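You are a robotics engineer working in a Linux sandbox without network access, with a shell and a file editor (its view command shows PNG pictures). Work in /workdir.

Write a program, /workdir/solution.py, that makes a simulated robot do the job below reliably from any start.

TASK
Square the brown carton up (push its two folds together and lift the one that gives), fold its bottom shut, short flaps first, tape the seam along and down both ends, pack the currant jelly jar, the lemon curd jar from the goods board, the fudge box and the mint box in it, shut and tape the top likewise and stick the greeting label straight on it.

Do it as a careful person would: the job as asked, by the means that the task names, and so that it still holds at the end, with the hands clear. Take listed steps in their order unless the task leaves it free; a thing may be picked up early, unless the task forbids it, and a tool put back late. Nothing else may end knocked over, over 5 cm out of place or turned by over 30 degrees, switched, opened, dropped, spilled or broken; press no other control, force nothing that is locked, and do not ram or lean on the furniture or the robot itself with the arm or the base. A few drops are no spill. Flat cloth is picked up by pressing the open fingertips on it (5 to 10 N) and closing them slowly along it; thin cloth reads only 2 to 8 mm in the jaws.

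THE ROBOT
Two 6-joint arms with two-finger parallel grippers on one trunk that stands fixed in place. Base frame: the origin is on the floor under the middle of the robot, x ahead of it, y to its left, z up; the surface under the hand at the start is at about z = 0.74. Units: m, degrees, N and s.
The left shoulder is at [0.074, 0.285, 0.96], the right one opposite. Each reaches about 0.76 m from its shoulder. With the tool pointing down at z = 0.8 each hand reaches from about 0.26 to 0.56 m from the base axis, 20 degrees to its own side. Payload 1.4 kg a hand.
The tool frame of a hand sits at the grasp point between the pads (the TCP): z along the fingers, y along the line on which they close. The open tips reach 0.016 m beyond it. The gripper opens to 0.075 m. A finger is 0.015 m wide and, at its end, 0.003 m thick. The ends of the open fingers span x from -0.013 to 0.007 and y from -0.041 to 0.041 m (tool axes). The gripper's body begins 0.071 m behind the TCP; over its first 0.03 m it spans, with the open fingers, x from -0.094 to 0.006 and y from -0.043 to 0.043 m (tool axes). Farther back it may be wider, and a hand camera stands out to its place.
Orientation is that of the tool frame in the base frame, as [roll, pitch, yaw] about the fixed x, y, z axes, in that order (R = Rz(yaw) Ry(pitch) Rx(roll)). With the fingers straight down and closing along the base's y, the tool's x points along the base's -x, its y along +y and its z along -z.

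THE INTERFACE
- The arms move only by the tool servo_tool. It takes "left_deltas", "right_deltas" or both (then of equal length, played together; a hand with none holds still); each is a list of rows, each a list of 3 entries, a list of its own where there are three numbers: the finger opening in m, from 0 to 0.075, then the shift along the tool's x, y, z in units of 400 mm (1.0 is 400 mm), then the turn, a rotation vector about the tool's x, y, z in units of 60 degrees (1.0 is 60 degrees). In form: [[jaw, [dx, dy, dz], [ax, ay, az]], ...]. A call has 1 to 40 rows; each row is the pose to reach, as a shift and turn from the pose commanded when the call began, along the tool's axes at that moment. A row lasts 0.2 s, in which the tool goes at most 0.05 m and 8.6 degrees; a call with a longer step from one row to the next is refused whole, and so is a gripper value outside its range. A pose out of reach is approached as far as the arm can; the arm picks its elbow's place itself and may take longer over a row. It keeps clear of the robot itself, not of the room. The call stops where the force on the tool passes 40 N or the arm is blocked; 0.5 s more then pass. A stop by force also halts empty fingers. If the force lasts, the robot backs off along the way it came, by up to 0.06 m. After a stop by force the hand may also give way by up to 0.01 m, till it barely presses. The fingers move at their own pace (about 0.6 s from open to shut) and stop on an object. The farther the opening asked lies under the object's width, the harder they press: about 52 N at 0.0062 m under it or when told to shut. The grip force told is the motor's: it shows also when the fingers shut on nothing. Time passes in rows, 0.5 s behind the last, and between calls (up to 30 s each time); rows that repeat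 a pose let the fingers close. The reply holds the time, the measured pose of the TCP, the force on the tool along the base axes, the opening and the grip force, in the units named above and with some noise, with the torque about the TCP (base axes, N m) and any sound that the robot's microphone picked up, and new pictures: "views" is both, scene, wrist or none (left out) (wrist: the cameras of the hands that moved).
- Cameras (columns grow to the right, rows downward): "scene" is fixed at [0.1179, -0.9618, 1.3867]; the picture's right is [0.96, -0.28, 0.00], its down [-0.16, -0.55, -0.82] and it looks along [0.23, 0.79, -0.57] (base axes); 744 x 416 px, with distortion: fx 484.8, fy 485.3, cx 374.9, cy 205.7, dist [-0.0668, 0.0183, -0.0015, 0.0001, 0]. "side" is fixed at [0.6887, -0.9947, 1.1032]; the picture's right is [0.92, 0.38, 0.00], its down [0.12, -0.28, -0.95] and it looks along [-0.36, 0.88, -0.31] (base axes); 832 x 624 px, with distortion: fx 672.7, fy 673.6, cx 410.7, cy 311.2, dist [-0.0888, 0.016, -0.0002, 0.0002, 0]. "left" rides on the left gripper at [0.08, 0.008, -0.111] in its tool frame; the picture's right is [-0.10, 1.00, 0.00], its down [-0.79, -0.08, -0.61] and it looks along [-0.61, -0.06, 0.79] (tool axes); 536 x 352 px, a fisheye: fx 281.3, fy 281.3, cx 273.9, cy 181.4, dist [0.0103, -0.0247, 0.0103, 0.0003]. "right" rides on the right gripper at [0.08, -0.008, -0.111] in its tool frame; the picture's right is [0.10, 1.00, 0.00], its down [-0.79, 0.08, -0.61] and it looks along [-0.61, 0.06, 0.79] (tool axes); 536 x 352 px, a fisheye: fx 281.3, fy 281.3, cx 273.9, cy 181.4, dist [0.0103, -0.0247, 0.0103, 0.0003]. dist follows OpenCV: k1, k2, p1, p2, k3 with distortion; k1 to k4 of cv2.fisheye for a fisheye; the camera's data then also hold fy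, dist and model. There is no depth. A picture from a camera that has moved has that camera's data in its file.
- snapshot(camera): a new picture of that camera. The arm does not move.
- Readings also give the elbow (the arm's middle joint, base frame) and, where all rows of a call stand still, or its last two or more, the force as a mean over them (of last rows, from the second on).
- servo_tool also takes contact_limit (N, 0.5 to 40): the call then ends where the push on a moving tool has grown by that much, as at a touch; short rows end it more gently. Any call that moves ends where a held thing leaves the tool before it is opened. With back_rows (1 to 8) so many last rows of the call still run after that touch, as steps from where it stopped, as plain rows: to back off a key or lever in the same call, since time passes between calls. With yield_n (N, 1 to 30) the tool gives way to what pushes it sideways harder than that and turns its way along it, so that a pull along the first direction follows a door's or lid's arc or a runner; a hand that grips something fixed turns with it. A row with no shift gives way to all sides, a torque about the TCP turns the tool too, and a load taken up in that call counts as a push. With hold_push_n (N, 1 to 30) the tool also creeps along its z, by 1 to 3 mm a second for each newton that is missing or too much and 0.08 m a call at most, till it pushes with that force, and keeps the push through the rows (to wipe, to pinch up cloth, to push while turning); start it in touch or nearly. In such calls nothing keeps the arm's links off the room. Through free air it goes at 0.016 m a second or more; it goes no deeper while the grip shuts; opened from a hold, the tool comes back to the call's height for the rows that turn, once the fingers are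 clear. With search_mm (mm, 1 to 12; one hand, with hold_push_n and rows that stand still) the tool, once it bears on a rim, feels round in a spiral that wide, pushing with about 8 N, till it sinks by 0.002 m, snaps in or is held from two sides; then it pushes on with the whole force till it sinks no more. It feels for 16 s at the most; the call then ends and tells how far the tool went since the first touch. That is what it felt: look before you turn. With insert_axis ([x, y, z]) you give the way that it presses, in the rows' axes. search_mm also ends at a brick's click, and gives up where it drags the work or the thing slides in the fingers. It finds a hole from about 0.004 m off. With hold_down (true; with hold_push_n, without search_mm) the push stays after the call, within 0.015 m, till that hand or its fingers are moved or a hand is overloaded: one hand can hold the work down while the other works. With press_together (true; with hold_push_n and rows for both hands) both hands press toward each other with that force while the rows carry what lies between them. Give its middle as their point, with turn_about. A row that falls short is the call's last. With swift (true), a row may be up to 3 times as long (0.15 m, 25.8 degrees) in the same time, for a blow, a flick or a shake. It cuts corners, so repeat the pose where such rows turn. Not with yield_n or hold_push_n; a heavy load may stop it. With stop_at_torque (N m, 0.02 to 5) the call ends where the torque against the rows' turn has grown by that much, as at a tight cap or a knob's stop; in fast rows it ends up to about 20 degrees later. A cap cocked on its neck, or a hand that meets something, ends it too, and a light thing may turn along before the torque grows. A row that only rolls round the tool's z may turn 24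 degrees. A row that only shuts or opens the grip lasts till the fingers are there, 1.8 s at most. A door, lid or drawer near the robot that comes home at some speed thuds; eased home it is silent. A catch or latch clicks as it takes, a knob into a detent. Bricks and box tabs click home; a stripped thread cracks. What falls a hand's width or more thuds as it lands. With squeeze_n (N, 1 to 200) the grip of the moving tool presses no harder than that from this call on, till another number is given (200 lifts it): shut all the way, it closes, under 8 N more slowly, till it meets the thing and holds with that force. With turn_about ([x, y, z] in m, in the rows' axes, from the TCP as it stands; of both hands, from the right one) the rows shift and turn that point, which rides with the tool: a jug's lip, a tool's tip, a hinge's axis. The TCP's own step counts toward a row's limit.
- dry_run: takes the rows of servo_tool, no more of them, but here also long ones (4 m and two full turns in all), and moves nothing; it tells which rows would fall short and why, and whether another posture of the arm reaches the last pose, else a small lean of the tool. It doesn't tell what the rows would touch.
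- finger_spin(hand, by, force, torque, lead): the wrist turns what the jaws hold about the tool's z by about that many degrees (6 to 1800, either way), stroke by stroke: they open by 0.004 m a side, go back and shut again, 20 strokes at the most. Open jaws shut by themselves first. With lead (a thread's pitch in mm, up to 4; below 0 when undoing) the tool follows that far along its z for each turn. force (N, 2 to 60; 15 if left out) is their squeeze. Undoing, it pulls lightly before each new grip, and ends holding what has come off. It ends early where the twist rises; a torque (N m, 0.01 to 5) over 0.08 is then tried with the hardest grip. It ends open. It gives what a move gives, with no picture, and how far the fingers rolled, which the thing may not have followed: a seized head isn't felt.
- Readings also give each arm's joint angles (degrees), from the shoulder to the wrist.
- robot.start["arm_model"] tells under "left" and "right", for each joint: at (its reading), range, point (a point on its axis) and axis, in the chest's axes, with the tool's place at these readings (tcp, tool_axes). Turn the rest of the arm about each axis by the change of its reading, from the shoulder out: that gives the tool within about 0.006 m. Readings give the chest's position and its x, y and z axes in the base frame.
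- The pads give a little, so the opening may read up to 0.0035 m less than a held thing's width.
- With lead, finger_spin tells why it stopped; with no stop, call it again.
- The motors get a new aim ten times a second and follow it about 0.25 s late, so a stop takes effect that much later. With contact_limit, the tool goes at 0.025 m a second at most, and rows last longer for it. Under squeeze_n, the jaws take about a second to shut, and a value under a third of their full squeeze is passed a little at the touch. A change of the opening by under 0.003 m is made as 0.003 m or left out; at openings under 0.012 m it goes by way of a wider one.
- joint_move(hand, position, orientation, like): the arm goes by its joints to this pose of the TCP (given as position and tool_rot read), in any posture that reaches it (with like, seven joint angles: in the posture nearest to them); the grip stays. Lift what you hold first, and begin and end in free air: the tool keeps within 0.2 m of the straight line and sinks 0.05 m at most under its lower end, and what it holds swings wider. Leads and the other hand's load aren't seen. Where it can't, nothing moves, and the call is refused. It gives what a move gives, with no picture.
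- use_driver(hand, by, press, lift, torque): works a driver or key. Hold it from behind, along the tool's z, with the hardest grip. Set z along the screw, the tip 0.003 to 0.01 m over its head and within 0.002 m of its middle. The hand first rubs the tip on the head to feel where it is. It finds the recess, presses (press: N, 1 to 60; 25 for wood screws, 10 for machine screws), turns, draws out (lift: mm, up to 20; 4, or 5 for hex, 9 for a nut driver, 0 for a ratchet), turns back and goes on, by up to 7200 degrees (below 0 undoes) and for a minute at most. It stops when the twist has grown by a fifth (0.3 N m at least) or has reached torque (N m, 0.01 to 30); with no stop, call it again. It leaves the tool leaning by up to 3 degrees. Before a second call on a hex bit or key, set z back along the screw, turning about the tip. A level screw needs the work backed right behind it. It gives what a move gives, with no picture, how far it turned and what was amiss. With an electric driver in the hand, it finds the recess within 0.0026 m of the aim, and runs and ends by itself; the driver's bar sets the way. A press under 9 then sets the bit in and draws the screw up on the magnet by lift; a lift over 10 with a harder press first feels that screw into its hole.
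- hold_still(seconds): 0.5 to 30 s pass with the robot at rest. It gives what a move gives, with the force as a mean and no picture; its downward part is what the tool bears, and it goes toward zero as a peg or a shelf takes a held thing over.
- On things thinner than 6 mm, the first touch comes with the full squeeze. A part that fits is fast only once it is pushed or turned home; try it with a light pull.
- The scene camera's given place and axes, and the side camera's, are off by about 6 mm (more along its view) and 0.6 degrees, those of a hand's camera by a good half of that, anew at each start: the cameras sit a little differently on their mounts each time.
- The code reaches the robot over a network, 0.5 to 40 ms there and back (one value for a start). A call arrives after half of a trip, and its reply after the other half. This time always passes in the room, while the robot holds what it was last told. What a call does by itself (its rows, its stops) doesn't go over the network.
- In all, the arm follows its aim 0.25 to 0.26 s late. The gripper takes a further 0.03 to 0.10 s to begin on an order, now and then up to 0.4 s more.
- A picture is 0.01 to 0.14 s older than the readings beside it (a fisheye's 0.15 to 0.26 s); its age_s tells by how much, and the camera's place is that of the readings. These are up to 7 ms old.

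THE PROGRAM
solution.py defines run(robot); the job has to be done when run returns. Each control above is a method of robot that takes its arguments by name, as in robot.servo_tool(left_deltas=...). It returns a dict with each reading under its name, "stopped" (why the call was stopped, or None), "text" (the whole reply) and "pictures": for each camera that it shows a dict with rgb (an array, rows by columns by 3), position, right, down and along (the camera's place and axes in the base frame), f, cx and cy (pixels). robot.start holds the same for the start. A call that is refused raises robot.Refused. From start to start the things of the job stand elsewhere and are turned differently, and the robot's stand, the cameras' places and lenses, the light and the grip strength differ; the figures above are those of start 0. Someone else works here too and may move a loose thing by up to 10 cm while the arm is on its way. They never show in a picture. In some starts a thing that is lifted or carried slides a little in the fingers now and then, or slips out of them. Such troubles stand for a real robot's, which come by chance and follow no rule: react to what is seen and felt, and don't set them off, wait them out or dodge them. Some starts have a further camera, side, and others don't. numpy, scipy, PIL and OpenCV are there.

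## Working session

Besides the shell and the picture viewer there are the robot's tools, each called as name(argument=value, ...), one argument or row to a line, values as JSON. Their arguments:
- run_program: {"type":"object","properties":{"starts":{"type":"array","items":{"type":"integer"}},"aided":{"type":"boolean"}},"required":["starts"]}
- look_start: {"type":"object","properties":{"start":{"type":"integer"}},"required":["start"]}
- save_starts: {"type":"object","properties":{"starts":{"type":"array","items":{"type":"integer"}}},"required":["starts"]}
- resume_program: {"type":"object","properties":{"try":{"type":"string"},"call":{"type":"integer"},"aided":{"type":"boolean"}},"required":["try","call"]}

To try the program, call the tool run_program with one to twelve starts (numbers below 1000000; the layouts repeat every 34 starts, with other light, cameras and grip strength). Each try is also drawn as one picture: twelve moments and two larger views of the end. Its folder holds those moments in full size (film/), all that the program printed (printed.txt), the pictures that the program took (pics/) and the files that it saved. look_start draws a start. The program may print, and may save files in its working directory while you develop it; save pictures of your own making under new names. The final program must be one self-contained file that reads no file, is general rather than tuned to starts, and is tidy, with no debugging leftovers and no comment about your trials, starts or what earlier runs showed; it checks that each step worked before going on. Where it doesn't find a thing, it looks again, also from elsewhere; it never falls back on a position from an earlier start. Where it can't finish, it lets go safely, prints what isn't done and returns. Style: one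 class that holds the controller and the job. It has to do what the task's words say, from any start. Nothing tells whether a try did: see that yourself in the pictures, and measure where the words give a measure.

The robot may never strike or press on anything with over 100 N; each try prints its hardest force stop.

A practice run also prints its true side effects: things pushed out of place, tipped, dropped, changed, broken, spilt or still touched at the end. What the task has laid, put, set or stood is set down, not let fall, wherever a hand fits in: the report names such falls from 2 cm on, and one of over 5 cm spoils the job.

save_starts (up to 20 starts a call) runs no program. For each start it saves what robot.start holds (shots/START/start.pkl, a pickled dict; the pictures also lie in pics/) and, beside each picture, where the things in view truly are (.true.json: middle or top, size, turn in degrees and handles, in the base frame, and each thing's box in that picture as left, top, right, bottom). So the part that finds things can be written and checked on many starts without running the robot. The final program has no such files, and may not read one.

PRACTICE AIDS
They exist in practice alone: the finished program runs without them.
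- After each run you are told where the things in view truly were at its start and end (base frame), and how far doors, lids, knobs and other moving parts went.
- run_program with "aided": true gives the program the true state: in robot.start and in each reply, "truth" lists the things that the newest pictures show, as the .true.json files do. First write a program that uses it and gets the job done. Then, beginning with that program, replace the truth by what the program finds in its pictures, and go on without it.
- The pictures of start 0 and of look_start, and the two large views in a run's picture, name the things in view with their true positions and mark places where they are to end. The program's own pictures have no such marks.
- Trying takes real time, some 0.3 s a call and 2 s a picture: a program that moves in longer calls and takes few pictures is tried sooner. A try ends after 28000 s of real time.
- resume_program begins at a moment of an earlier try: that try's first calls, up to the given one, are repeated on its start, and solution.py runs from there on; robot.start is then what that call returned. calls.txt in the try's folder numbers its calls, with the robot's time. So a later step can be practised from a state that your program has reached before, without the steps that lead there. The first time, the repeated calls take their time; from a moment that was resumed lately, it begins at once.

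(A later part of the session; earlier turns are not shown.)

```bash
cd /workdir && cat src/80_pack.py src/82_label.py src/90_run.py src/72_carry.py
```

```text
    # ------------------------------------------------------------------ packing

    def size(self, name):
        """Width, length and height of one of the goods as it is to stand in the carton."""
        return 2 * (JAR if name.endswith("jar") else self.parts(name))[0].half

    def lies(self, name):
        return name.endswith("jar") and self.shapes[name][2] > 0

    def plan_taking(self, name, hand, frames, pitch=0, costs=0.0):
        """A hand's best grip from above on one of the goods, at the best of some frames."""
        jar, (_, length, height) = name.endswith("jar"), self.size(name)
        along = SLOTS[name][-1] * (hand == "right" and length > 0.06)
        level = 0.045 if self.lies(name) else 0.059 if jar else height + 0.002
        grips = (pose(matrix=spin(2, np.arange(0, 360, 15 if jar else 180)))
                 @ pose([0, -along, level], spin(2, 90) @ attitude(0, pitch)))
        tools = (np.array(frames)[:, None] @ grips).reshape(-1, 4, 4)
        best, worth = self.choose(hand, np.stack([backed(tools, 0.06), tools, shifted(tools, 0.03 * UP)], 1),
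                                  np.repeat(costs + np.zeros(len(frames)), len(grips)), 0.008, jaw=OPEN,
                                  ignore=[name, "goods board"], other=False)
        return SimpleNamespace(hand=hand, frame=frames[best // len(grips)], grip=grips[best % len(grips)], worth=worth)

    def plan_packing(self, name):
        """The right hand takes the thing upright if it can; else it is first moved, or stood up, to where it can."""
        own = LYING if self.lies(name) else np.eye(4)
        plan = self.plan_taking(name, "right", [self.at[name]])
        if plan.worth > -0.002 and not self.lies(name):
            return SimpleNamespace(hand="right", grip=plan.grip, held=plan.grip, relay=None, worth=plan.worth)
        x, y, yaw = options(np.arange(max(self.edge + 0.045, 0.26), 0.53, 0.015), np.arange(-0.26, 0.13, 0.015),
                            [0] if name.endswith("jar") else [70, 95, 120])
        spots = np.c_[x, y, 0 * x + TABLE]
        board = self.distance(spots + 0.004 * UP, block(self.at["goods board"], [0.18, 0.18, 1]))
        spots[:, 2] += BOARD * (board < 0)
        room = np.minimum(self.room((spots + 0.03 * UP)[:, None], (name, "goods board")) - 0.035, np.abs(board) + 0.012 * (board < 0))
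        costs = 0.3 * np.maximum(np.hypot(x - 0.06, y + 0.3) - 0.43, 0) + np.maximum(0.045 - room, 0) - 0.01 * y
        order = np.argsort(costs)[:80]
        spots = pose(spots[order], spin(2, yaw[order]))
        costs = costs[order] - [max(self.plan_taking(name, "right", [spot]).worth, -0.05) for spot in spots]
        plans = []
        ways = (HANDS, (45, -45, 57, -57)) if self.lies(name) else (["left"], (10, 0, 20, 30, 40))
        for hand, pitch in itertools.product(*ways):
            take, put = self.plan_taking(name, hand, [self.at[name] @ own], pitch), self.plan_taking(name, hand, spots, pitch, costs)
            plans.append(SimpleNamespace(hand=hand, grip=own @ take.grip, held=take.grip,
                                         relay=put.frame @ put.grip @ inverse(take.grip),
                                         worth=min(take.worth, put.worth, self.plan_taking(name, "right", [put.frame]).worth)))
        return max(plans, key=lambda plan: plan.worth)

    def plan_slot(self, name):
        """The right hand's poses over the carton and down in it; the wrist turns from the slot only as its joints need."""
        x, y, yaw, lean, _ = SLOTS[name]
        carton, turns = self.at["carton"], np.arange(-24, 25, 3)
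        width, _, height = self.size(name)
        tool = backed(carton @ pose([x, y, 0], spin(2, yaw + 180) @ spin(0, -lean) @ DOWN), height - 0.042)
        foot = place(tool @ self.load["right"].frame, lattice([-width / 2, width / 2], [0], [0]))
        tool = shifted(tool, (TABLE + 2 * CARD - foot[:, 2].min()) * UP)
        low = tool @ pose(-WRIST_TO_TCP) @ pose(matrix=spin(2, turns)) @ pose(WRIST_TO_TCP)
        tilt = rotation(-0.22 * unit(np.cross(UP, carton[:3, 3] - self.base["right"])))
        high = pose(low[:, :3, 3] + 0.4 * (carton - low)[:, :3, 3] * [1, 1, 0] + 0.192 * UP, tilt @ aim(-UP, low[:, :3, 0]))
        best, worth = self.choose("right", np.stack([high, shifted(low, 0.09 * UP), low], 1), 0.0004 * np.abs(turns), 0.01,
                                  jaw=0.06, ignore=("carton",) + self.packed, other=False)
        return SimpleNamespace(high=high[best], low=low[best], worth=worth)

    def lower_in(self, name):
        """Set what the right hand bears down in its slot, once the carton is seen to be still in place."""
        slot, carton, width = self.plan_slot(name), self.at["carton"], self.width("right")
        over = shifted(slot.low, 0.09 * UP)
        self.make_way("right", slot.high)
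        self.go("right", slot.high, speed=0.18)
        self.inspect(carton)
        if np.abs(self.at["carton"] - carton)[:2, 3].max() > 0.015:
            raise Unfinished("the carton has been moved")
        self.note("carton", carton)
        self.make_way("right", np.array([over, slot.low]))
        self.line(right=over, speed=0.08)
        self.settle("right")
        self.line(right=shifted(slot.low, 0.012 * UP), speed=0.05)
        self.line(right=shifted(slot.low, -0.003 * UP), speed=0.02, hold=1)
        if self.miss("right")[2] > 0.017:
            self.line(right=[over, slot.high], speed=0.06)
            raise Unfinished(f"the {name} does not go down into the carton")
        frame = slot.low @ self.load["right"].frame
        self.load["right"] = None
        self.grip("right", 0, 2)
        self.grip("right", width + 0.008)
        self.packed += (name,)
        self.line(right=[over, shifted(slot.high, -0.02 * UP)], speed=0.08)
        self.note(name, pose(np.r_[frame[:2, 3], TABLE + 2 * CARD], spin(2, heading(frame[:3, 0]))))

    def pack(self, name):
        """Put one of the goods into the carton and see that it stands there."""
        for attempt in range(5):
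            if name in self.packed:
                return
            self.bring("top", 0.03, 7)
            plan = self.reach_for(name, lambda: self.feasible(self.plan_packing(name), f"reach the {name}"), OPEN, 0.06)
            hand, tool, (width, length, height) = plan.hand, self.at[name] @ plan.grip, self.size(name)
            if not self.grasp(hand, tool, width + 0.001, 50 if self.lies(name) else 25, 0.06):
                continue
            if self.lies(name):
                self.shapes[name] = SHAPES[name]
            balls = lattice([0], np.array([-1, 1]) * max(length / 2 - 0.025, 0), [0.025, height - 0.022], [0.028])
            self.take(name, hand, inverse(plan.held), 0.22 if name.endswith("jar") else 0.07, balls, (0, 0, height / 2))
            self.lift(hand, tool, 0.15 if plan.relay is None else 0.04)
            if plan.relay is not None:
                self.put_down(hand, plan.relay, OPEN)
                continue
            self.lower_in(name)
            self.locate(name, "right", 80)
            return self.inspect(self.at["carton"])
        raise Unfinished(f"the {name} cannot be packed")

    # ------------------------------------------------------------------ the label

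    def label_arc(self, angles):
        """Frames of the label, level and along the seam, as the pinched end comes down about the end that is stuck."""
        angles = np.radians(angles)
        shift = np.c_[0.096 - 0.095 * np.cos(angles), 0 * angles - 0.022, 0.095 * np.sin(angles) - 0.0745]
        return self.seam("top") @ pose(matrix=spin(2, 180)) @ pose(shift)

    def plan_label(self):
        """The left hand pinches the end that overhangs the feeder, tilting the sheet about its short axis only."""
        tilt, turn, roll = options([22, 28, 34], np.arange(-50, 51, 10), [1, -1])
        grips = tip_at([-0.039, 0, 0.0745], spin(1, tilt) @ spin(2, turn) @ aim(EX, np.outer(roll, EY)))
        taken = self.at["label"] @ grips
        tools = np.stack([backed(taken, 0.05), taken] + [frame @ grips for frame in self.label_arc([50, 6])], 1)
        best, worth = self.choose("left", tools, 0.00005 * np.abs(turn) + 0.0002 * np.abs(tilt - 28), 0.006, jaw=0.014,
                                  skip=FINGERTIPS, ignore=["label"], other=False)
        return SimpleNamespace(hand="left", grip=grips[best], worth=worth)

    def peel_label(self):
        """Pinch the label's free end and draw it off its feeder."""
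        grip = self.reach_for("label", self.plan_label, 0.03, 0.05).grip
        frame = self.at["label"]
        self.line(left=frame @ grip, speed=0.03)
        self.settle("left")
        self.grip("left", 0, squeeze_n=200)
        self.line(left=frame @ shifted(grip, [-0.03, 0, 0.01]), speed=0.03)
        self.line(left=frame @ shifted(grip, [-0.1, 0, 0.06]), speed=0.05)
        self.take("label", "left", inverse(grip), 0, np.array([(0, 0, 0.05, 0.035), (0.03, 0, 0.02, 0.035)]))

    def dab(self, spot, axes):
        """Press the right fingertips on a spot."""
        self.line(right=[shifted(self.aimed("right"), 0.012 * UP), tip_at(spot + 0.012 * UP, axes)], speed=0.05,
                  push={"right": [0 * UP] * 4})
        self.line(right=tip_at(spot, axes), speed=0.02)
        self.lean(right=-6 * UP)

    def lay_label(self):
        """Lay the label on the top from its hanging end, pin that down, let go and press the rest on."""
        arc = self.label_arc([52, 45, 35, 25, 15, 6]) @ inverse(self.load["left"].frame)
        self.go("left", shifted(arc[0], 0.015 * UP), speed=0.15)
        self.settle("left")
        self.line(left=arc[1:], speed=0.03)
        self.load["left"] = None
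        spots = place(self.label_arc([0])[0], lattice([0.035, 0.005, -0.025, -0.047], [0], [0.0745]))
        axes, _ = self.stance("right", spots[:1], cost=0.01 * STANCES[:, 2, 2], enough=0.02, ignore=["carton"],
                              extra=[block(self.at["carton"], [0.217, 0.157, 0.085])])
        self.go("right", tip_at(spots[0] + 0.02 * UP, axes), 0)
        self.settle("right", within=0.004, tries=1)
        self.dab(spots[0], axes)
        self.jaw["left"] = 0.014
        self.line(left=shifted(arc[-1], 0.007 * UP), hold=3)
        self.line(left=shifted(backed(arc[-1], 0.03), 0.012 * UP), speed=0.03)
        self.line(left=shifted(backed(arc[-1], 0.07), 0.03 * UP), speed=0.05)
        self.rest("left")
        for spot in spots[1:]:
            self.dab(spot, axes)
        self.line(right=shifted(self.aimed("right"), 0.04 * UP), speed=0.05, push={"right": [0 * UP] * 4})

    def stick_label(self):
        """Move the label from its feeder to the carton's top and see that it lies there."""
        self.bring("top", 0.05, 14, True)
        self.rest("right")
        self.peel_label()
        self.lay_label()
        lying, views = self.label_arc([0])[0], []
        for hand in HANDS[::-1] * 2:
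            views.append(self.lookout(hand, place(lying, 0.0745 * UP), 0.28, 70, views))
            if self.confirm(views, "label", lying, 0.02) is not None:
                return
        raise Unfinished("the label is not seen on the carton")

    # ------------------------------------------------------------------ the job

    def look_around(self):
        """Calibrate the arms and cameras and find all things."""
        views = self.survey()
        points = self.calibrate(views)
        self.take_stock([view for view in views if view.name in HANDS], points)

    def steps(self):
        return [("looking over the table", self.look_around),
                ("squaring the carton", self.square),
                ("standing it bottom up", lambda: self.bring("bottom", 0.02, 7)),
                ("folding its bottom", lambda: self.fold("bottom")),
                ("taping its bottom", lambda: self.tape("bottom")),
                ("turning it over", self.turn_over),
                *((f"packing the {name}", lambda name=name: self.pack(name)) for name in GOODS),
                ("folding its top", lambda: self.fold("top")),
                ("taping its top", lambda: self.tape("top")),
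                ("sticking the label on", self.stick_label),
                ("putting the tape gun back", self.return_gun),
                ("taking the hands clear", lambda: self.rest(*HANDS))]

    def let_go(self):
        """Draw both hands off the work, set down what they bear where they took it, and take them clear."""
        for hand in HANDS[::-1]:
            back, up = options([0, 0.03, 0.06], [0, 0.03, 0.06, 0.09])
            tool = self.aimed(hand)
            tools = pose(tool[:3, 3] + np.outer(up, UP) - np.outer(back, tool[:3, 2]), tool[:3, :3])
            clear = tools[self.choose(hand, tools[:, None], 0.05 * np.hypot(back, up), 0.03)[0]]
            if self.load[hand] is None:
                self.leave(hand, min(self.width(hand) + 0.02, OPEN) if self.width(hand) > 0.001 else 0, clear)
            else:
                self.lean(**{hand: 0 * UP})
                self.line(**{hand: clear})
        for hand in HANDS:
            if self.load[hand] is not None:
                self.put_down(hand, self.at[self.load[hand].name], min(self.width(hand) + 0.025, OPEN))
        self.rest(*HANDS)

    def recover(self):
        """Let go, and measure the carton anew: it may have slid, tipped, sheared or opened its flaps."""
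        if "goods board" not in self.at:
            return self.let_go()
        frame, end = self.at["carton"], "top" if "bottom" in self.taped else "bottom"
        long, short = ([(end, side) for side in sides if self.bends[end, side] > 0 and end not in self.tacked]
                       for sides in (("front", "back"), ("left", "right")))
        self.bends.update({key: min(self.bends[key], 48) for key in long})
        if all(load is None or load.name != "carton" for load in self.load.values()):
            self.note("carton", frame)
        self.let_go()
        name, hand = self.fallen or (None, None)
        tipped = [self.tipped(frame, k) for k in (1, 2, 3) if name == "carton" or end == "top" and not self.packed]
        self.inspect(frame, 14 * (not self.tacked), long or short, tipped)
        if name in SHAPES:
            if self.is_over(self.locate(name, hand, 80 if name in GOODS else 60), "carton") and name in GOODS:
                self.packed += (name,)
        self.fallen = None

    def attempt(self, name, step):
        """Try a step a few times; says whether it was done."""
        for tries in range(10):
            try:
                if tries:
                    self.recover()
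                step()
                return True
            except (Unfinished, ValueError, self.robot.Refused) as trouble:
                self.report(name, trouble)
        return False

    @staticmethod
    def report(name, trouble):
        print(f"Trouble in {name}: {trouble}.")

    def run(self):
        steps = self.steps()
        while steps and self.attempt(*steps[0]):
            steps.pop(0)
        if steps:
            try:
                self.let_go()
            except (Unfinished, ValueError, self.robot.Refused) as trouble:
                self.report("letting go", trouble)
            print("Not done: " + "; ".join(name for name, _ in steps) + ".")
        else:
            print("The carton is packed, taped and labelled.")


    # ------------------------------------------------------------------ carrying the empty carton

    def work_places(self, end, taping=False):
        """Frames of the standing carton, that end up, at which both arms can work on it, and what each costs."""
        xy = WORK_PLACE[end] + lattice(np.arange(-0.06, 0.061, 0.01), np.arange(-0.2, 0.13, 0.01))
        x, y = (xy - WORK_PLACE[end]).T
        yaws = WORK_HEADING[end] + 105 * y
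        spots = pose(np.insert(xy, 2, TABLE + 0.02, 1), spin(2, yaws))
        needed = np.vstack([lattice([-0.15, 0.15], np.linspace(-0.09, 0.09, 7), [0.02]),
                            lattice(np.linspace(-0.11, 0.11, 7), [-0.15, 0.1], [-0.015])])
        room = self.room(place(spots, needed), ("carton", "tape gun") + self.packed)
        cramped = np.minimum(x, 0) * (end == "top")
        best = np.argmin(np.hypot(2 * x - 0.6 * np.minimum(y, 0) * (end == "bottom"), y - cramped) + 8 * np.maximum(0.02 - room, 0)
                         + 8 * np.maximum(self.edge + 0.115 - xy[:, 0], 0))
        centre = np.r_[xy[best], TABLE + (0.127 if end == "bottom" else SHUT)]
        yaw = yaws[best] + 300 * cramped[best] * (not taping)
        return [(pose(centre, spin(2, yaw + turn + half) @ spin(0, 90 - 90 * ENDS[end])), 0.0002 * abs(turn))
                for turn in (0, -10, 10, 25, 45, -30, 65, -55, 90) for half in (0, 180)]

    def flap_grips(self, side, reach=(0.052,), slants=np.arange(-70, 71, 10)):
        """Tool poses, in a flap's frame, that take it by its faces, and the choices that they stand for."""
        half = self.wall(side, 0)[1] / 2 - 0.02
        choice = options(np.linspace(-half, half, 7), reach, slants, [0, 180])
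        along, reach, slant, roll = choice
        return tip_at(np.c_[along, 0 * along, reach], spin(1, slant) @ DOWN @ spin(2, roll)), choice

    def plan_carry(self, frame, targets):
        """How to take the carton by a flap and set it down at the best of some frames with their costs."""
        plates, plans = self.plates(self.shear, self.bends).values(), []
        for side in HINGE:
            grips, (along, _, slant, _) = self.flap_grips(side, [0.05])
            flap, later = (self.flap("bottom", side, self.bends["bottom", side], s) for s in (self.shear, min(self.shear, RELAXED)))
            fit = np.minimum(self.fitting(flap @ grips, plates, 0.04), 0.01)
            grips, along, fit = grips[fit > 0.003], along[fit > 0.003], fit[fit > 0.003]
            rim = place(frame @ flap, FLAP * UP)
            swivels = [0] if abs((frame @ flap)[2, 0]) < 0.8 else [0, -12, 12, -24, 24]
            swung = pose(rim, spin(2, swivels)) @ pose(-rim) @ frame
            taken, grips = (swung[:, None] @ flap @ grips).reshape(-1, 4, 4), later @ grips
            steps = np.stack([backed(taken, 0.045), taken, shifted(taken, 0.04 * UP)], 1)
            cramped = np.maximum(0.01 - self.room(place(swung, self.outline(plates, 0.03)[0])), 0)
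            cost = ((0.00012 + cramped)[:, None] * np.abs(swivels)[:, None] + 0.05 * np.abs(along)).ravel()
            for hand in HANDS:
                ends = np.array([[at @ grips, shifted(at @ grips, 0.02 * UP)] for at, _ in targets])
                ease = np.minimum(self.solve(hand, ends)[1].min(1), 10) * 0.001
                prices = np.array([price for _, price in targets])
                goal = np.argmax(ease - prices[:, None] - (ease < 0.003), 0)
                enough = np.minimum(fit, 2 * ease[goal, np.arange(len(grips))])
                total = cost + np.tile(prices[goal], len(swivels))
                best, worth = self.choose(hand, steps, total, np.tile(enough, len(swivels)), jaw=0.05,
                                          ignore=["carton"], other=False)
                swivel, k = swivels[best // len(grips)], best % len(grips)
                plans.append(SimpleNamespace(hand=hand, side=side, tool=taken[best], grip=grips[k], swivel=swivel,
                                             target=targets[goal[k]][0], worth=worth, merit=worth - total[best]))
        return max(plans, key=lambda plan: plan.merit)

    def off_flap(self, hand, tool, end, side):
        """The nearest pose, along the fingers or toward the rim, at which a hand is clear of a flap."""
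        flap = self.obstacles[f"carton {end} {side}"]
        ways = unit(np.outer([0, 1, 2, 3], flap.frame[:3, 2]) - np.outer([3, 2, 1, 0], tool[:3, 2]))
        shifts = (np.arange(0.03, 0.1, 0.008)[:, None, None] * ways).reshape(-1, 3)
        tools = pose(tool[:3, 3] + shifts, tool[:3, :3])
        off = np.minimum(self.fitting(tools, [flap], 0), 0.012)
        return tools[self.choose(hand, tools[:, None], 0.05 * np.linalg.norm(shifts, axis=1), off, jaw=0.03, other=False)[0]]

    def take_flap(self, hand, tool, end, side, jaw):
        """Grip a flap by its faces; where the fingers shut on something else, let go and say False."""
        near = self.off_flap(hand, tool, end, side)
        self.go(hand, near, jaw)
        self.settle(hand)
        if self.line(**{hand: tool}, speed=0.05):
            self.settle(hand, within=0.004, tries=1)
            if jaw > 0.04:
                self.grip(hand, 0, squeeze_n=20)
            if 0.0013 < self.grip(hand, 0, squeeze_n=200) < 0.005:
                return True
        self.leave(hand, jaw, near)
        return False

    def grasp(self, hand, tool, width, squeeze, back):
        """Move an open hand on to a pose and shut it; where it does not hold that width, draw back and say False."""
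        jaw = self.jaw[hand]
        if self.line(**{hand: tool}, speed=0.06):
            self.settle(hand, within=0.003, tries=1)
            if np.linalg.norm(self.miss(hand)) < 0.009 and abs(self.grip(hand, 0, squeeze_n=squeeze) - width) < 0.005:
                return True
        self.leave(hand, jaw, backed(tool, back))
        return False

    def leave(self, hand, jaw, clear):
        """Open the fingers and draw them away to a pose."""
        self.load[hand], self.bearing[hand] = None, TIP * UP
        self.grip(hand, jaw, push={hand: 0 * UP})
        self.line(**{hand: clear}, speed=0.08)

    def carry(self, targets):
        """Take the empty carton by a flap and stand it at one of some frames."""
        frame = self.at["carton"]
        plan = self.plan_carry(frame, targets)
        hand, goal, relaxed = plan.hand, plan.target @ plan.grip, min(self.shear, RELAXED)
        self.rest(MATE[hand])
        if not self.take_flap(hand, plan.tool, "bottom", plan.side, 0.06 if plan.swivel else 0.04):
            return self.inspect(frame, slack=14)
        corners = lattice([-0.095, 0, 0.095], [-0.066, 0, 0.066], [-0.115, -0.04, 0.04, 0.115])
        self.take("carton", hand, inverse(plan.grip), 0.1, np.c_[corners, 0 * corners[:, 0] + 0.012])
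        self.line(**{hand: shifted(plan.tool, 0.04 * UP)}, speed=0.05)
        self.go(hand, shifted(goal, 0.02 * UP), speed=0.15)
        self.settle(hand, within=0.004, tries=1)
        self.line(**{hand: goal}, speed=0.03)
        self.shear = relaxed
        self.note("carton", plan.target)
        self.load[hand] = None
        self.leave(hand, 0.035, self.off_flap(hand, goal, "bottom", plan.side))
        self.inspect(plan.target, slack=14)

    def take(self, name, hand, in_hand, mass, balls, centre=(0, 0, 0)):
        """Record that a hand bears a thing: its frame in the tool's, its mass and balls that cover it."""
        self.forget(name)
        self.load[hand] = SimpleNamespace(name=name, frame=in_hand, mass=mass, centre=place(in_hand, centre),
                                          balls=np.c_[place(in_hand, balls[:, :3]), balls[:, 3]], width=self.width(hand))

    def bring(self, end, within=0.02, degrees=3.5, taping=False):
        """Stand the carton, that end up, where both arms can work on it, its x axis to the left."""
        for attempt in range(6):
            targets = self.work_places(end, taping)
            frame, best = self.at["carton"], targets[0][0]
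            if (frame[2, 2] * ENDS[end] > 0.9 and np.linalg.norm(frame[:2, 3] - best[:2, 3]) < within * (1 + attempt / 4)
                    and abs(wrap(heading(frame[:3, 0]) - heading(best[:3, 0]), 180)) < degrees * (1 + attempt / 4)):
                break
            if max(self.bends["bottom", side] for side in HINGE) > 30:
                self.shove(best)
            else:
                self.carry(targets)
        else:
            raise Unfinished("the carton cannot be stood where it is to be worked on")
        if frame[:3, 0] @ best[:3, 0] < 0:
            self.bends = {(e, OPPOSITE[side]): bend for (e, side), bend in self.bends.items()}
            self.note("carton", frame @ pose(matrix=spin(2, 180)))
```

```bash
cd /workdir && cat src/20_move.py && cat dev/trial.py && cat dev/build.py
```

```text
    # ------------------------------------------------------------------ motion

    def command(self, hand, q):
        """The pose to send so that the soft arm comes to rest at the true joint angles q."""
        lead = self.burden(hand, q) / JOINT_STIFFNESS
        strain = np.linalg.norm((self.jacobian(hand, q) @ lead).reshape(2, 3), axis=1) / GREATEST_LEAD
        q = (q - self.offset[hand] - self.give(hand, q) + self.trim[hand] + JOINT_LAG * self.sense[hand]
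             + lead / max(1, *strain))
        q = np.clip(q, JOINT_RANGE[:, 0] + 0.01, JOINT_RANGE[:, 1] - 0.01)
        return inverse(self.stand[hand]) @ self.forward(hand, q)

    def play(self, paths, hold=0, push=None, **options):
        """Run joint paths of equal length, a row for each entry; False if the robot stopped short.

        push gives for each hand the force (N) that it is to exert by the end, or a list of forces along the way.
        """
        rows = {}
        for hand, path in paths.items():
            rows[hand], last = [], self.goal[hand]
            forces = np.vstack([self.push[hand], (push or {}).get(hand, self.push[hand])])
            for k, q in enumerate(list(path) + [path[-1]] * hold):
                at = (len(forces) - 1) * (k + 1) / len(path)
                self.push[hand] = np.array([np.interp(at, np.arange(len(forces)), part) for part in forces.T])
                self.sense[hand] = np.clip(self.sense[hand] + (q - last) / JOINT_LAG, -1, 1)
                rows[hand].append(self.command(hand, q))
                last = q
        if not self.send(rows, **options):
            return False
        for hand, path in paths.items():
            self.goal[hand] = path[-1]
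        return True

    def send(self, rows, last_jaw=None, **options):
        """Run rows of commanded poses; with last_jaw the fingers change their opening only at the end."""
        rows = self.thinned(rows)
        count = len(next(iter(rows.values())))
        size = -(-count // -(-count // 40))
        for first in range(0, count, size):
            deltas = {}
            for hand, poses in rows.items():
                local = inverse(self.sent[hand]) @ np.array(poses[first:first + size])
                deltas[hand + "_deltas"] = []
                for k, step in enumerate(local, first):
                    if last_jaw is not None and k >= count - 3:
                        self.jaw[hand] = last_jaw
                    turn = np.degrees(rotvec(step[:3, :3]))
                    deltas[hand + "_deltas"].append([float(self.jaw[hand]), (step[:3, 3] / 0.4).tolist(), (turn / 60).tolist()])
            self.reply = self.robot.servo_tool(**deltas, **options)
            for line in re.findall("heard: (.*)", self.reply["text"]):
                self.sounds += re.findall("[a-z]+", line)
            for hand in (h for h in HANDS if self.load[h] is not None):
                if (self.width(hand) < 0.6 * self.load[hand].width - 0.0005
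                        or f"({hand} hand): the held thing left" in str(self.reply["stopped"])):
                    self.lose(hand)
            if self.reply["stopped"] or "out of reach" in self.reply["text"]:
                self.resync(HANDS if self.reply["stopped"] else rows)
                return False
            for hand in rows:
                self.sent[hand] = rows[hand][first:first + size][-1]
        return True

    def lose(self, hand):
        """A thing has slipped out of a hand: it is to be looked for below."""
        load, self.load[hand] = self.load[hand], None
        frame = self.tool(hand) @ load.frame
        self.resync(HANDS)
        self.fallen = load.name, hand
        self.note(load.name, self.resting(frame) if load.name == "carton" else self.grounded(load.name, frame))
        raise Unfinished(f"the {load.name} has slipped out of the {hand} hand")

    def thinned(self, rows):
        """The same rows with more put in wherever a step is longer than the robot takes."""
        out = {hand: [] for hand in rows}
        last = {hand: self.sent[hand] for hand in rows}
        for step in zip(*rows.values()):
            step = dict(zip(rows, step))
            count = max(self.row_count(last[hand], step[hand], 0.245, 42) for hand in rows)
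            for hand in rows:
                out[hand] += [blend(last[hand], step[hand], (i + 1) / count) for i in range(count)]
            last = step
        return out

    @staticmethod
    def row_count(a, b, speed, turn_speed):
        shift = np.linalg.norm(b[:3, 3] - a[:3, 3]) / speed
        turn = np.degrees(np.linalg.norm(rotvec(b[:3, :3] @ a[:3, :3].T))) / turn_speed
        return max(1, int(np.ceil(max(shift, turn) / 0.2 - 1e-6)))

    def resync(self, hands):
        """After a stop the robot's aim is unknown: set it anew where the arms have come to rest."""
        for hand in hands:
            self.push[hand], self.trim[hand], self.sense[hand] = np.zeros(3), np.zeros(6), np.zeros(6)
            self.goal[hand] = self.joints(hand)
            anew = self.sent[hand] = self.command(hand, self.goal[hand])
            angles = Rotation.from_matrix(anew[:3, :3]).as_euler("xyz", degrees=True)
            try:
                self.reply = self.robot.joint_move(hand=hand, position=anew[:3, 3].tolist(), orientation=angles.tolist(),
                                                   like=list(self.reply[hand + "_joint angles"]))
            except self.robot.Refused:
                self.sent[hand] = self.read_pose(hand)

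    def line(self, left=None, right=None, speed=0.1, turn_speed=35, **options):
        """Move through tool poses in straight pieces; given both, the hands keep in step."""
        stops = {h: np.reshape(p, (-1, 4, 4)) for h, p in zip(HANDS, (left, right)) if p is not None}
        paths, last = {h: [] for h in stops}, {h: self.aimed(h) for h in stops}
        for step in zip(*stops.values()):
            step = dict(zip(stops, step))
            count = max(self.row_count(last[h], step[h], speed, turn_speed) for h in stops)
            for h in stops:
                q, margin = self.solve(h, np.array([blend(last[h], step[h], (i + 1) / count) for i in range(count)]))
                if margin.min() < -6:
                    raise Unfinished(f"a place is out of the {h} arm's reach")
                paths[h] += list(q)
            last = step
        return self.play(paths, **options)

    @staticmethod
    def feasible(plan, what):
        if plan.worth < -0.05:
            raise Unfinished(f"the arms cannot {what}")
        return plan

    def sweep(self, corners, speed=0.22, **options):
        """Move one or both arms through joint-space corners."""
        paths = {}
        for hand, points in corners.items():
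            q = np.vstack([np.linspace(a, b, 30)[1:] for a, b in zip(points, points[1:])])
            q = np.vstack([points[0], q])
            tools = self.forward(hand, q)
            shift = np.linalg.norm(np.diff(tools[:, :3, 3], axis=0), axis=1) / speed
            turn = np.linalg.norm(rotvec(tools[1:, :3, :3] @ np.swapaxes(tools[:-1, :3, :3], 1, 2)), axis=1) / 0.68
            paths[hand] = (q, np.r_[0, np.cumsum(np.maximum(shift, turn) + 1e-9)])
        count = int(max(clock[-1] for _, clock in paths.values()) / 0.2) + 1
        return self.play({hand: np.array([np.interp(np.linspace(0, clock[-1], count + 1)[1:], clock, q[:, j])
                                          for j in range(6)]).T for hand, (q, clock) in paths.items()}, **options)

    def go(self, hand, tool, jaw=None, speed=0.22, hold=0, **options):
        """Bring a hand to a pose by a way that keeps clear of all obstacles."""
        target, margin = self.solve(hand, tool)
        if margin < -2:
            raise Unfinished(f"a place is out of the {hand} arm's reach")
        widest = self.jaw[hand] if jaw is None else max(jaw, self.jaw[hand])
        corners = self.route(hand, target, jaw=widest, **options)
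        self.trim[hand] = np.zeros(6)
        if not self.sweep({hand: corners}, speed, hold=2 if jaw not in (None, self.jaw[hand]) else hold, last_jaw=jaw):
            raise Unfinished(f"the {hand} arm was stopped on its way")

    def settle(self, *hands, within=0.002, tries=2):
        """Shake the joints' friction out of free hands until they stand where they were asked to."""
        for attempt in range(tries):
            off = [h for h in hands if np.linalg.norm(self.miss(h)) > within]
            if not off:
                return
            rows = {}
            for hand in off:
                self.trim[hand] += 0.6 * (self.goal[hand] - self.joints(hand)) * (attempt > 0)
                way = np.where(self.sense[hand] < 0, -1, 1)
                self.sense[hand] = np.zeros(6)
                rows[hand] = [self.command(hand, self.goal[hand] - size * way * JOINT_LAG)
                              for size in (2.3, -2.3, 1.8, -1.5, 1.2, -1.0, 0)]
            self.send(rows)

    def lean(self, rows=4, **push):
        """Let standing hands exert forces."""
        return self.play({hand: [self.goal[hand]] * rows for hand in push}, push=push)

    def miss(self, hand):
        """How far the point that bears on the work stands from where it was asked to."""
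        return place(self.tool(hand), self.bearing[hand]) - place(self.aimed(hand), self.bearing[hand])

    def grip(self, hand, jaw, rows=4, **options):
        self.jaw[hand] = jaw
        self.play({hand: [self.goal[hand]]}, hold=rows - 1, **options)
        return self.width(hand)

    def rest(self, *hands):
        """Take hands out of the way, high on their own sides."""
        for hand in hands:
            self.go(hand, self.forward(hand, np.radians(REST[hand])))

    def make_way(self, hand, tools):
        """Send the other arm to rest if it stands near poses that this one is to take."""
        if self.apart(hand, *self.arm_balls(hand, self.solve(hand, tools)[0])).min() < 0.06:
            self.rest(MATE[hand])

    def point(self, hand, local=TIP * UP):
        """Where a point of the tool is now."""
        return place(self.tool(hand), local)
"runs the job's steps with checkpoints and compares what is seen with the truth"
import sys;sys.path.insert(0,'/workdir/dev')
from exp import *
from paper import true_frame,TN
import time,traceback
def fmt(v,k=1):return '['+' '.join(f'{x:.0f}' for x in np.ravel(v)*k)+']'
T0=time.time()
class Trial(X):
    last_fit=0;cap=2000;verbose=();seen={}
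    def say(s,*a,quiet=False):
        a=(f"[{s.robot.n}] {s.reply['time']:.0f}s"+(f" real {time.time()-T0:.0f} cpu {time.process_time():.0f}" if a[0]=='CK' else ''),*a)
        print(*a,file=open('log.txt','a'))
        if not quiet:print(*a)
    def snap(s,n):
        v=super().snap(n);s.seen={**s.seen,**s.robot.truth};return v
    def true_carton(s):
        t=s.seen;a=[t[k]['now'] if 'back' not in k else 180-t[k]['now'] for k in t if k.endswith('wall')];sh=90-a[0] if a else s.shear
        A,B,bends=[],[],{}
        for k in HINGE:
            n='brown carton'+('' if k=='front' else f' {k} wall')
            if n in t:A.append(s.wall(k,sh)[0][:3,3]);B.append(t[n]['centre'])
            for e in ENDS:
                f=t.get(f'brown carton {k} {e} flap')
                if f:F=s.flap(e,k,f['now'],sh);A+=[F[:3,3],place(F,[0,0,.038])];B+=[f['pivot'],f['centre']];bends[e,k]=f['now']
        if len(A)<4:return None
        A,B=np.array(A),np.array(B);R=Rotation.align_vectors(B-B.mean(0),A-A.mean(0))[0].as_matrix();F=pose(B.mean(0)-R@A.mean(0),R)
        if F[:3,0]@s.at['carton'][:3,0]<0:F=F@pose(matrix=spin(2,180));bends={(e,OPPOSITE[k]):v for (e,k),v in bends.items()}
        return F,sh,bends
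    def compare(s,tag,F=None):
        T=s.true_carton();F=s.at['carton'] if F is None else F
        if T is None:return s.say(tag,'no truth')
        calm=np.abs((F-T[0])[:3,3]).max()<.009 and np.linalg.norm(rotvec(F[:3,:3]@T[0][:3,:3].T))<.05 and s.last_fit>.45 and tag.endswith(('(1)','(2)')) and tag.startswith(('pack','lower_in','crease','fold'))
        s.say(tag,fmt(F[:3,3],1e3),round(heading(F[:3,0])),'err',fmt((F-T[0])[:3,3],1e3),fmt(np.degrees(rotvec(F[:3,:3]@T[0][:3,:3].T))),f'shear {s.shear:.0f}/{T[1]:.0f} fit {s.last_fit:.2f}',
              ' '.join(f'{e[0]}{k[0]}{s.bends[e,k]:.0f}/{v:.0f}' for (e,k),v in T[2].items() if (abs(v)>4 or s.bends[e,k]) and not (e=='bottom' and s.at['carton'][2,2]>-.5 and v>85)),quiet=calm)
    def inspect(s,expected,*a,**k):
        s.seen={};k0=getattr(s,'looks',0);V=[];snap=s.snap
        s.snap=lambda n:V.append(snap(n)) or V[-1]
        before=dict(shear=s.shear,bends=dict(s.bends),obstacles=dict(s.obstacles))
        try:return super().inspect(expected,*a,**k)
        finally:
            del s.snap;s.compare(f'{sys._getframe(1).f_code.co_name}({len(V)})')
            for v in V:v.fields={}
            pickle.dump(dict(V=V,expected=expected,a=a,k=k,before=before,truth=s.true_carton(),got=s.at['carton']),open(f'look{s.robot.n}.pkl','wb'))
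    def locate(s,name,*a):
        s.seen={};F=super().locate(name,*a);s.check(name);return F
    def report(s,name,e):
        s.say('TROUBLE',name,repr(e),[f'{f.name}:{f.lineno}' for f in traceback.extract_tb(e.__traceback__)[1:]]);s.ck(f'trouble{s.robot.n}')
    def confirm(s,views,name,frame,*a):
        F=super().confirm(views,name,frame,*a)
        if frame is not None:
            e=''
            if TN.get(name,name) in s.seen and name!='carton':
                T=true_frame(s.seen,name);G=frame if F is None else F;e=f"err{fmt((G-T)[:2,3],1e3)} {wrap(heading(G[:3,0])-heading(T[:3,0]),SHAPES[name][2] or 1):.0f}"
            s.say('confirm',name,len(views),f'fit {s.fits:.2f}','NO' if F is None else 'moved'+fmt((F-frame)[:2,3],1e3),e,quiet=F is not None)
        return F
    def gauge_gun(s):
        A=s.load['right'].frame;s.seen={};V=[];snap=s.snap;s.snap=lambda n:V.append(snap(n)) or V[-1]
        try:super().gauge_gun()
        finally:del s.snap
        D=inverse(A)@s.load['right'].frame;t=s.seen.get('red tape gun');W=s.tool('right')@s.load['right'].frame;e=''
        if t:e=f"truth centre{fmt(place(inverse(W),t['centre'])-[-.0333,-.007,.029],1e3)} handle{fmt(place(inverse(W),t['handles'][0]),1e3)}"
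        big=np.abs(place(D,ROLLER)-ROLLER).max()>.003
        s.say('gauge',f'n{len(s.gun_marks[0])} hub',fmt(place(D,.029*UP)-.029*UP,1e3),f'turn {np.degrees(rotvec(D[:3,:3]))[1]:.1f} roller',fmt(place(D,ROLLER)-ROLLER,1e3),e,quiet=not big and 'gauge' not in s.verbose)
        V[0].fields={};pickle.dump(dict(V=V[0],tool=s.tool('right'),A=A,got=s.load['right'].frame,t=t),open(f'gauge{s.robot.n}.pkl','wb'))
    def match(s,*a,**k):
        r=super().match(*a,**k);s.fits=r[1];return r
    def check(s,name):
        if TN.get(name,name) in s.seen:
            T=true_frame(s.seen,name);F=s.at[name];s.say('found',name,fmt(F[:2,3],1e3),'err',fmt((F-T)[:2,3],1e3),round(wrap(heading(F[:3,0])-heading(T[:3,0]),SHAPES[name][2] or 1)))
    def look_around(s):
        s.seen=dict(s.robot.truth);super().look_around();s.compare('flat')
        pickle.dump(dict(edge=s.edge,leaflet=s.obstacles.get('leaflet'),at=s.at,T=s.seen),open('room.pkl','wb'))
    def play(s,paths,**k):
        if s.reply['time']>s.cap:raise TimeoutError
        heard=len(s.sounds);r=super().play(paths,**k);f=sys._getframe(1)
        while f.f_code.co_name in('line','lean','grip','play'):f=f.f_back
        while f.f_code.co_name in('sweep','go','roll','dab','bear','stamp','<genexpr>','hover','poise') :f=f.f_back
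        s.say(f'{f.f_code.co_name}:{f.f_lineno}',*[f"{h[0]}{fmt(s.point(h,s.bearing[h]),1e3)} e{fmt(s.miss(h),1e3)} o{np.linalg.norm((s.sent[h]-s.read_pose(h))[:3,3])*1e3:.0f}/{np.degrees(np.linalg.norm(rotvec(s.sent[h][:3,:3]@s.read_pose(h)[:3,:3].T))):.0f} r{np.degrees(np.linalg.norm(rotvec(s.tool(h)[:3,:3]@s.aimed(h)[:3,:3].T))):.0f} w{s.width(h)*1e3:.1f}" for h in paths],*s.sounds[heard:],'' if r else 'STOP '+str(s.reply['stopped']),quiet=r and f.f_code.co_name not in s.verbose)
        return r
    def ck(s,name):
        d={k:v for k,v in s.__dict__.items() if k not in('robot','verbose')};d['n']=s.robot.n;d['truth']=s.robot.truth
        pickle.dump(d,open(name+'.pkl','wb'));s.say('CK',name,quiet=True)
def trial(robot,ck=None,stop=99,verbose=(),cls=Trial):
    me=os.getcwd().split('_start')[-1]
    if isinstance(ck,dict):ck=ck[int(me)];ck=f"{ck.split('/')[0]}_start{me}/{ck.split('/')[1]}"
    import shutil;shutil.copy('/workdir/dev/packer.py','packer_copy.txt');b=cls(robot,ck);b.verbose=verbose
    for k,(name,step) in list(enumerate(b.steps()))[int(ck.split('/s')[-1])+1 if ck else 0:stop+1]:
        try:
            if not b.attempt(name,step):raise Unfinished('given up')
        except Exception as e:
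            b.say('FAILED',name,repr(e),[f'{f.name}:{f.lineno}' for f in traceback.extract_tb(e.__traceback__)[1:]]);b.ck('failed');break
        b.ck(f's{k}')
    return b
import glob,sys,os
_s=''.join(open(f).read() for f in sorted(glob.glob('/workdir/src/*.py')))
_p='/workdir/solution.py' if len(sys.argv)>1 else '/workdir/dev/packer.py'
if not os.path.exists(_p) or open(_p).read()!=_s:open(f'{_p}.{os.getpid()}','w').write(_s);os.replace(f'{_p}.{os.getpid()}',_p)
```

```bash
cd /workdir/dev && export OMP_NUM_THREADS=1 && (python3 onpaper.py 2 > ../tmp/op2.txt 2>&1 & python3 onpaper.py 9 > ../tmp/op9.txt 2>&1; wait); cat ../tmp/op2.txt ../tmp/op9.txt
```

```text
2 [ 0.44 -0.19] | squa8 (route 4s rest:664) | carrR10 | creaR9 creaR6 hold8 long12 long12 | gunR12 gunR12 shut11 stea12 stea12 | P-2@133>112 P10@112>112 P10@112>112 P8@112>131 | packL8 packR8 slot4 | packL8 packR8 slot4 | packL8 packR8 slot5 | packL8 packR8 slot4 | creaR12 creaR0 hold8 long4 long12 | gunR12 gunR12 shut11 stea12 stea11 | labeL6 | gunR12 | | 1127s/66s
9 [ 0.44 -0.21] | drag squa7 | carrR10 | creaR9 creaR6 hold8 long12 long12 | gunR12 gunR12 shut11 stea12 stea3 | P2@124>119 P7@119>112 P10@112>112 P10@112>112 P10@112>122 | packR8 slot4 | packR8 slot4 | packR3 slot5 | P1@122>126 packR8 slot4 | creaR12 creaR0 hold8 long6 long12 | gunR12 gunR12 shut11 stea12 stea12 | labeL6 | gunR12 | | 1112s/62s
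```

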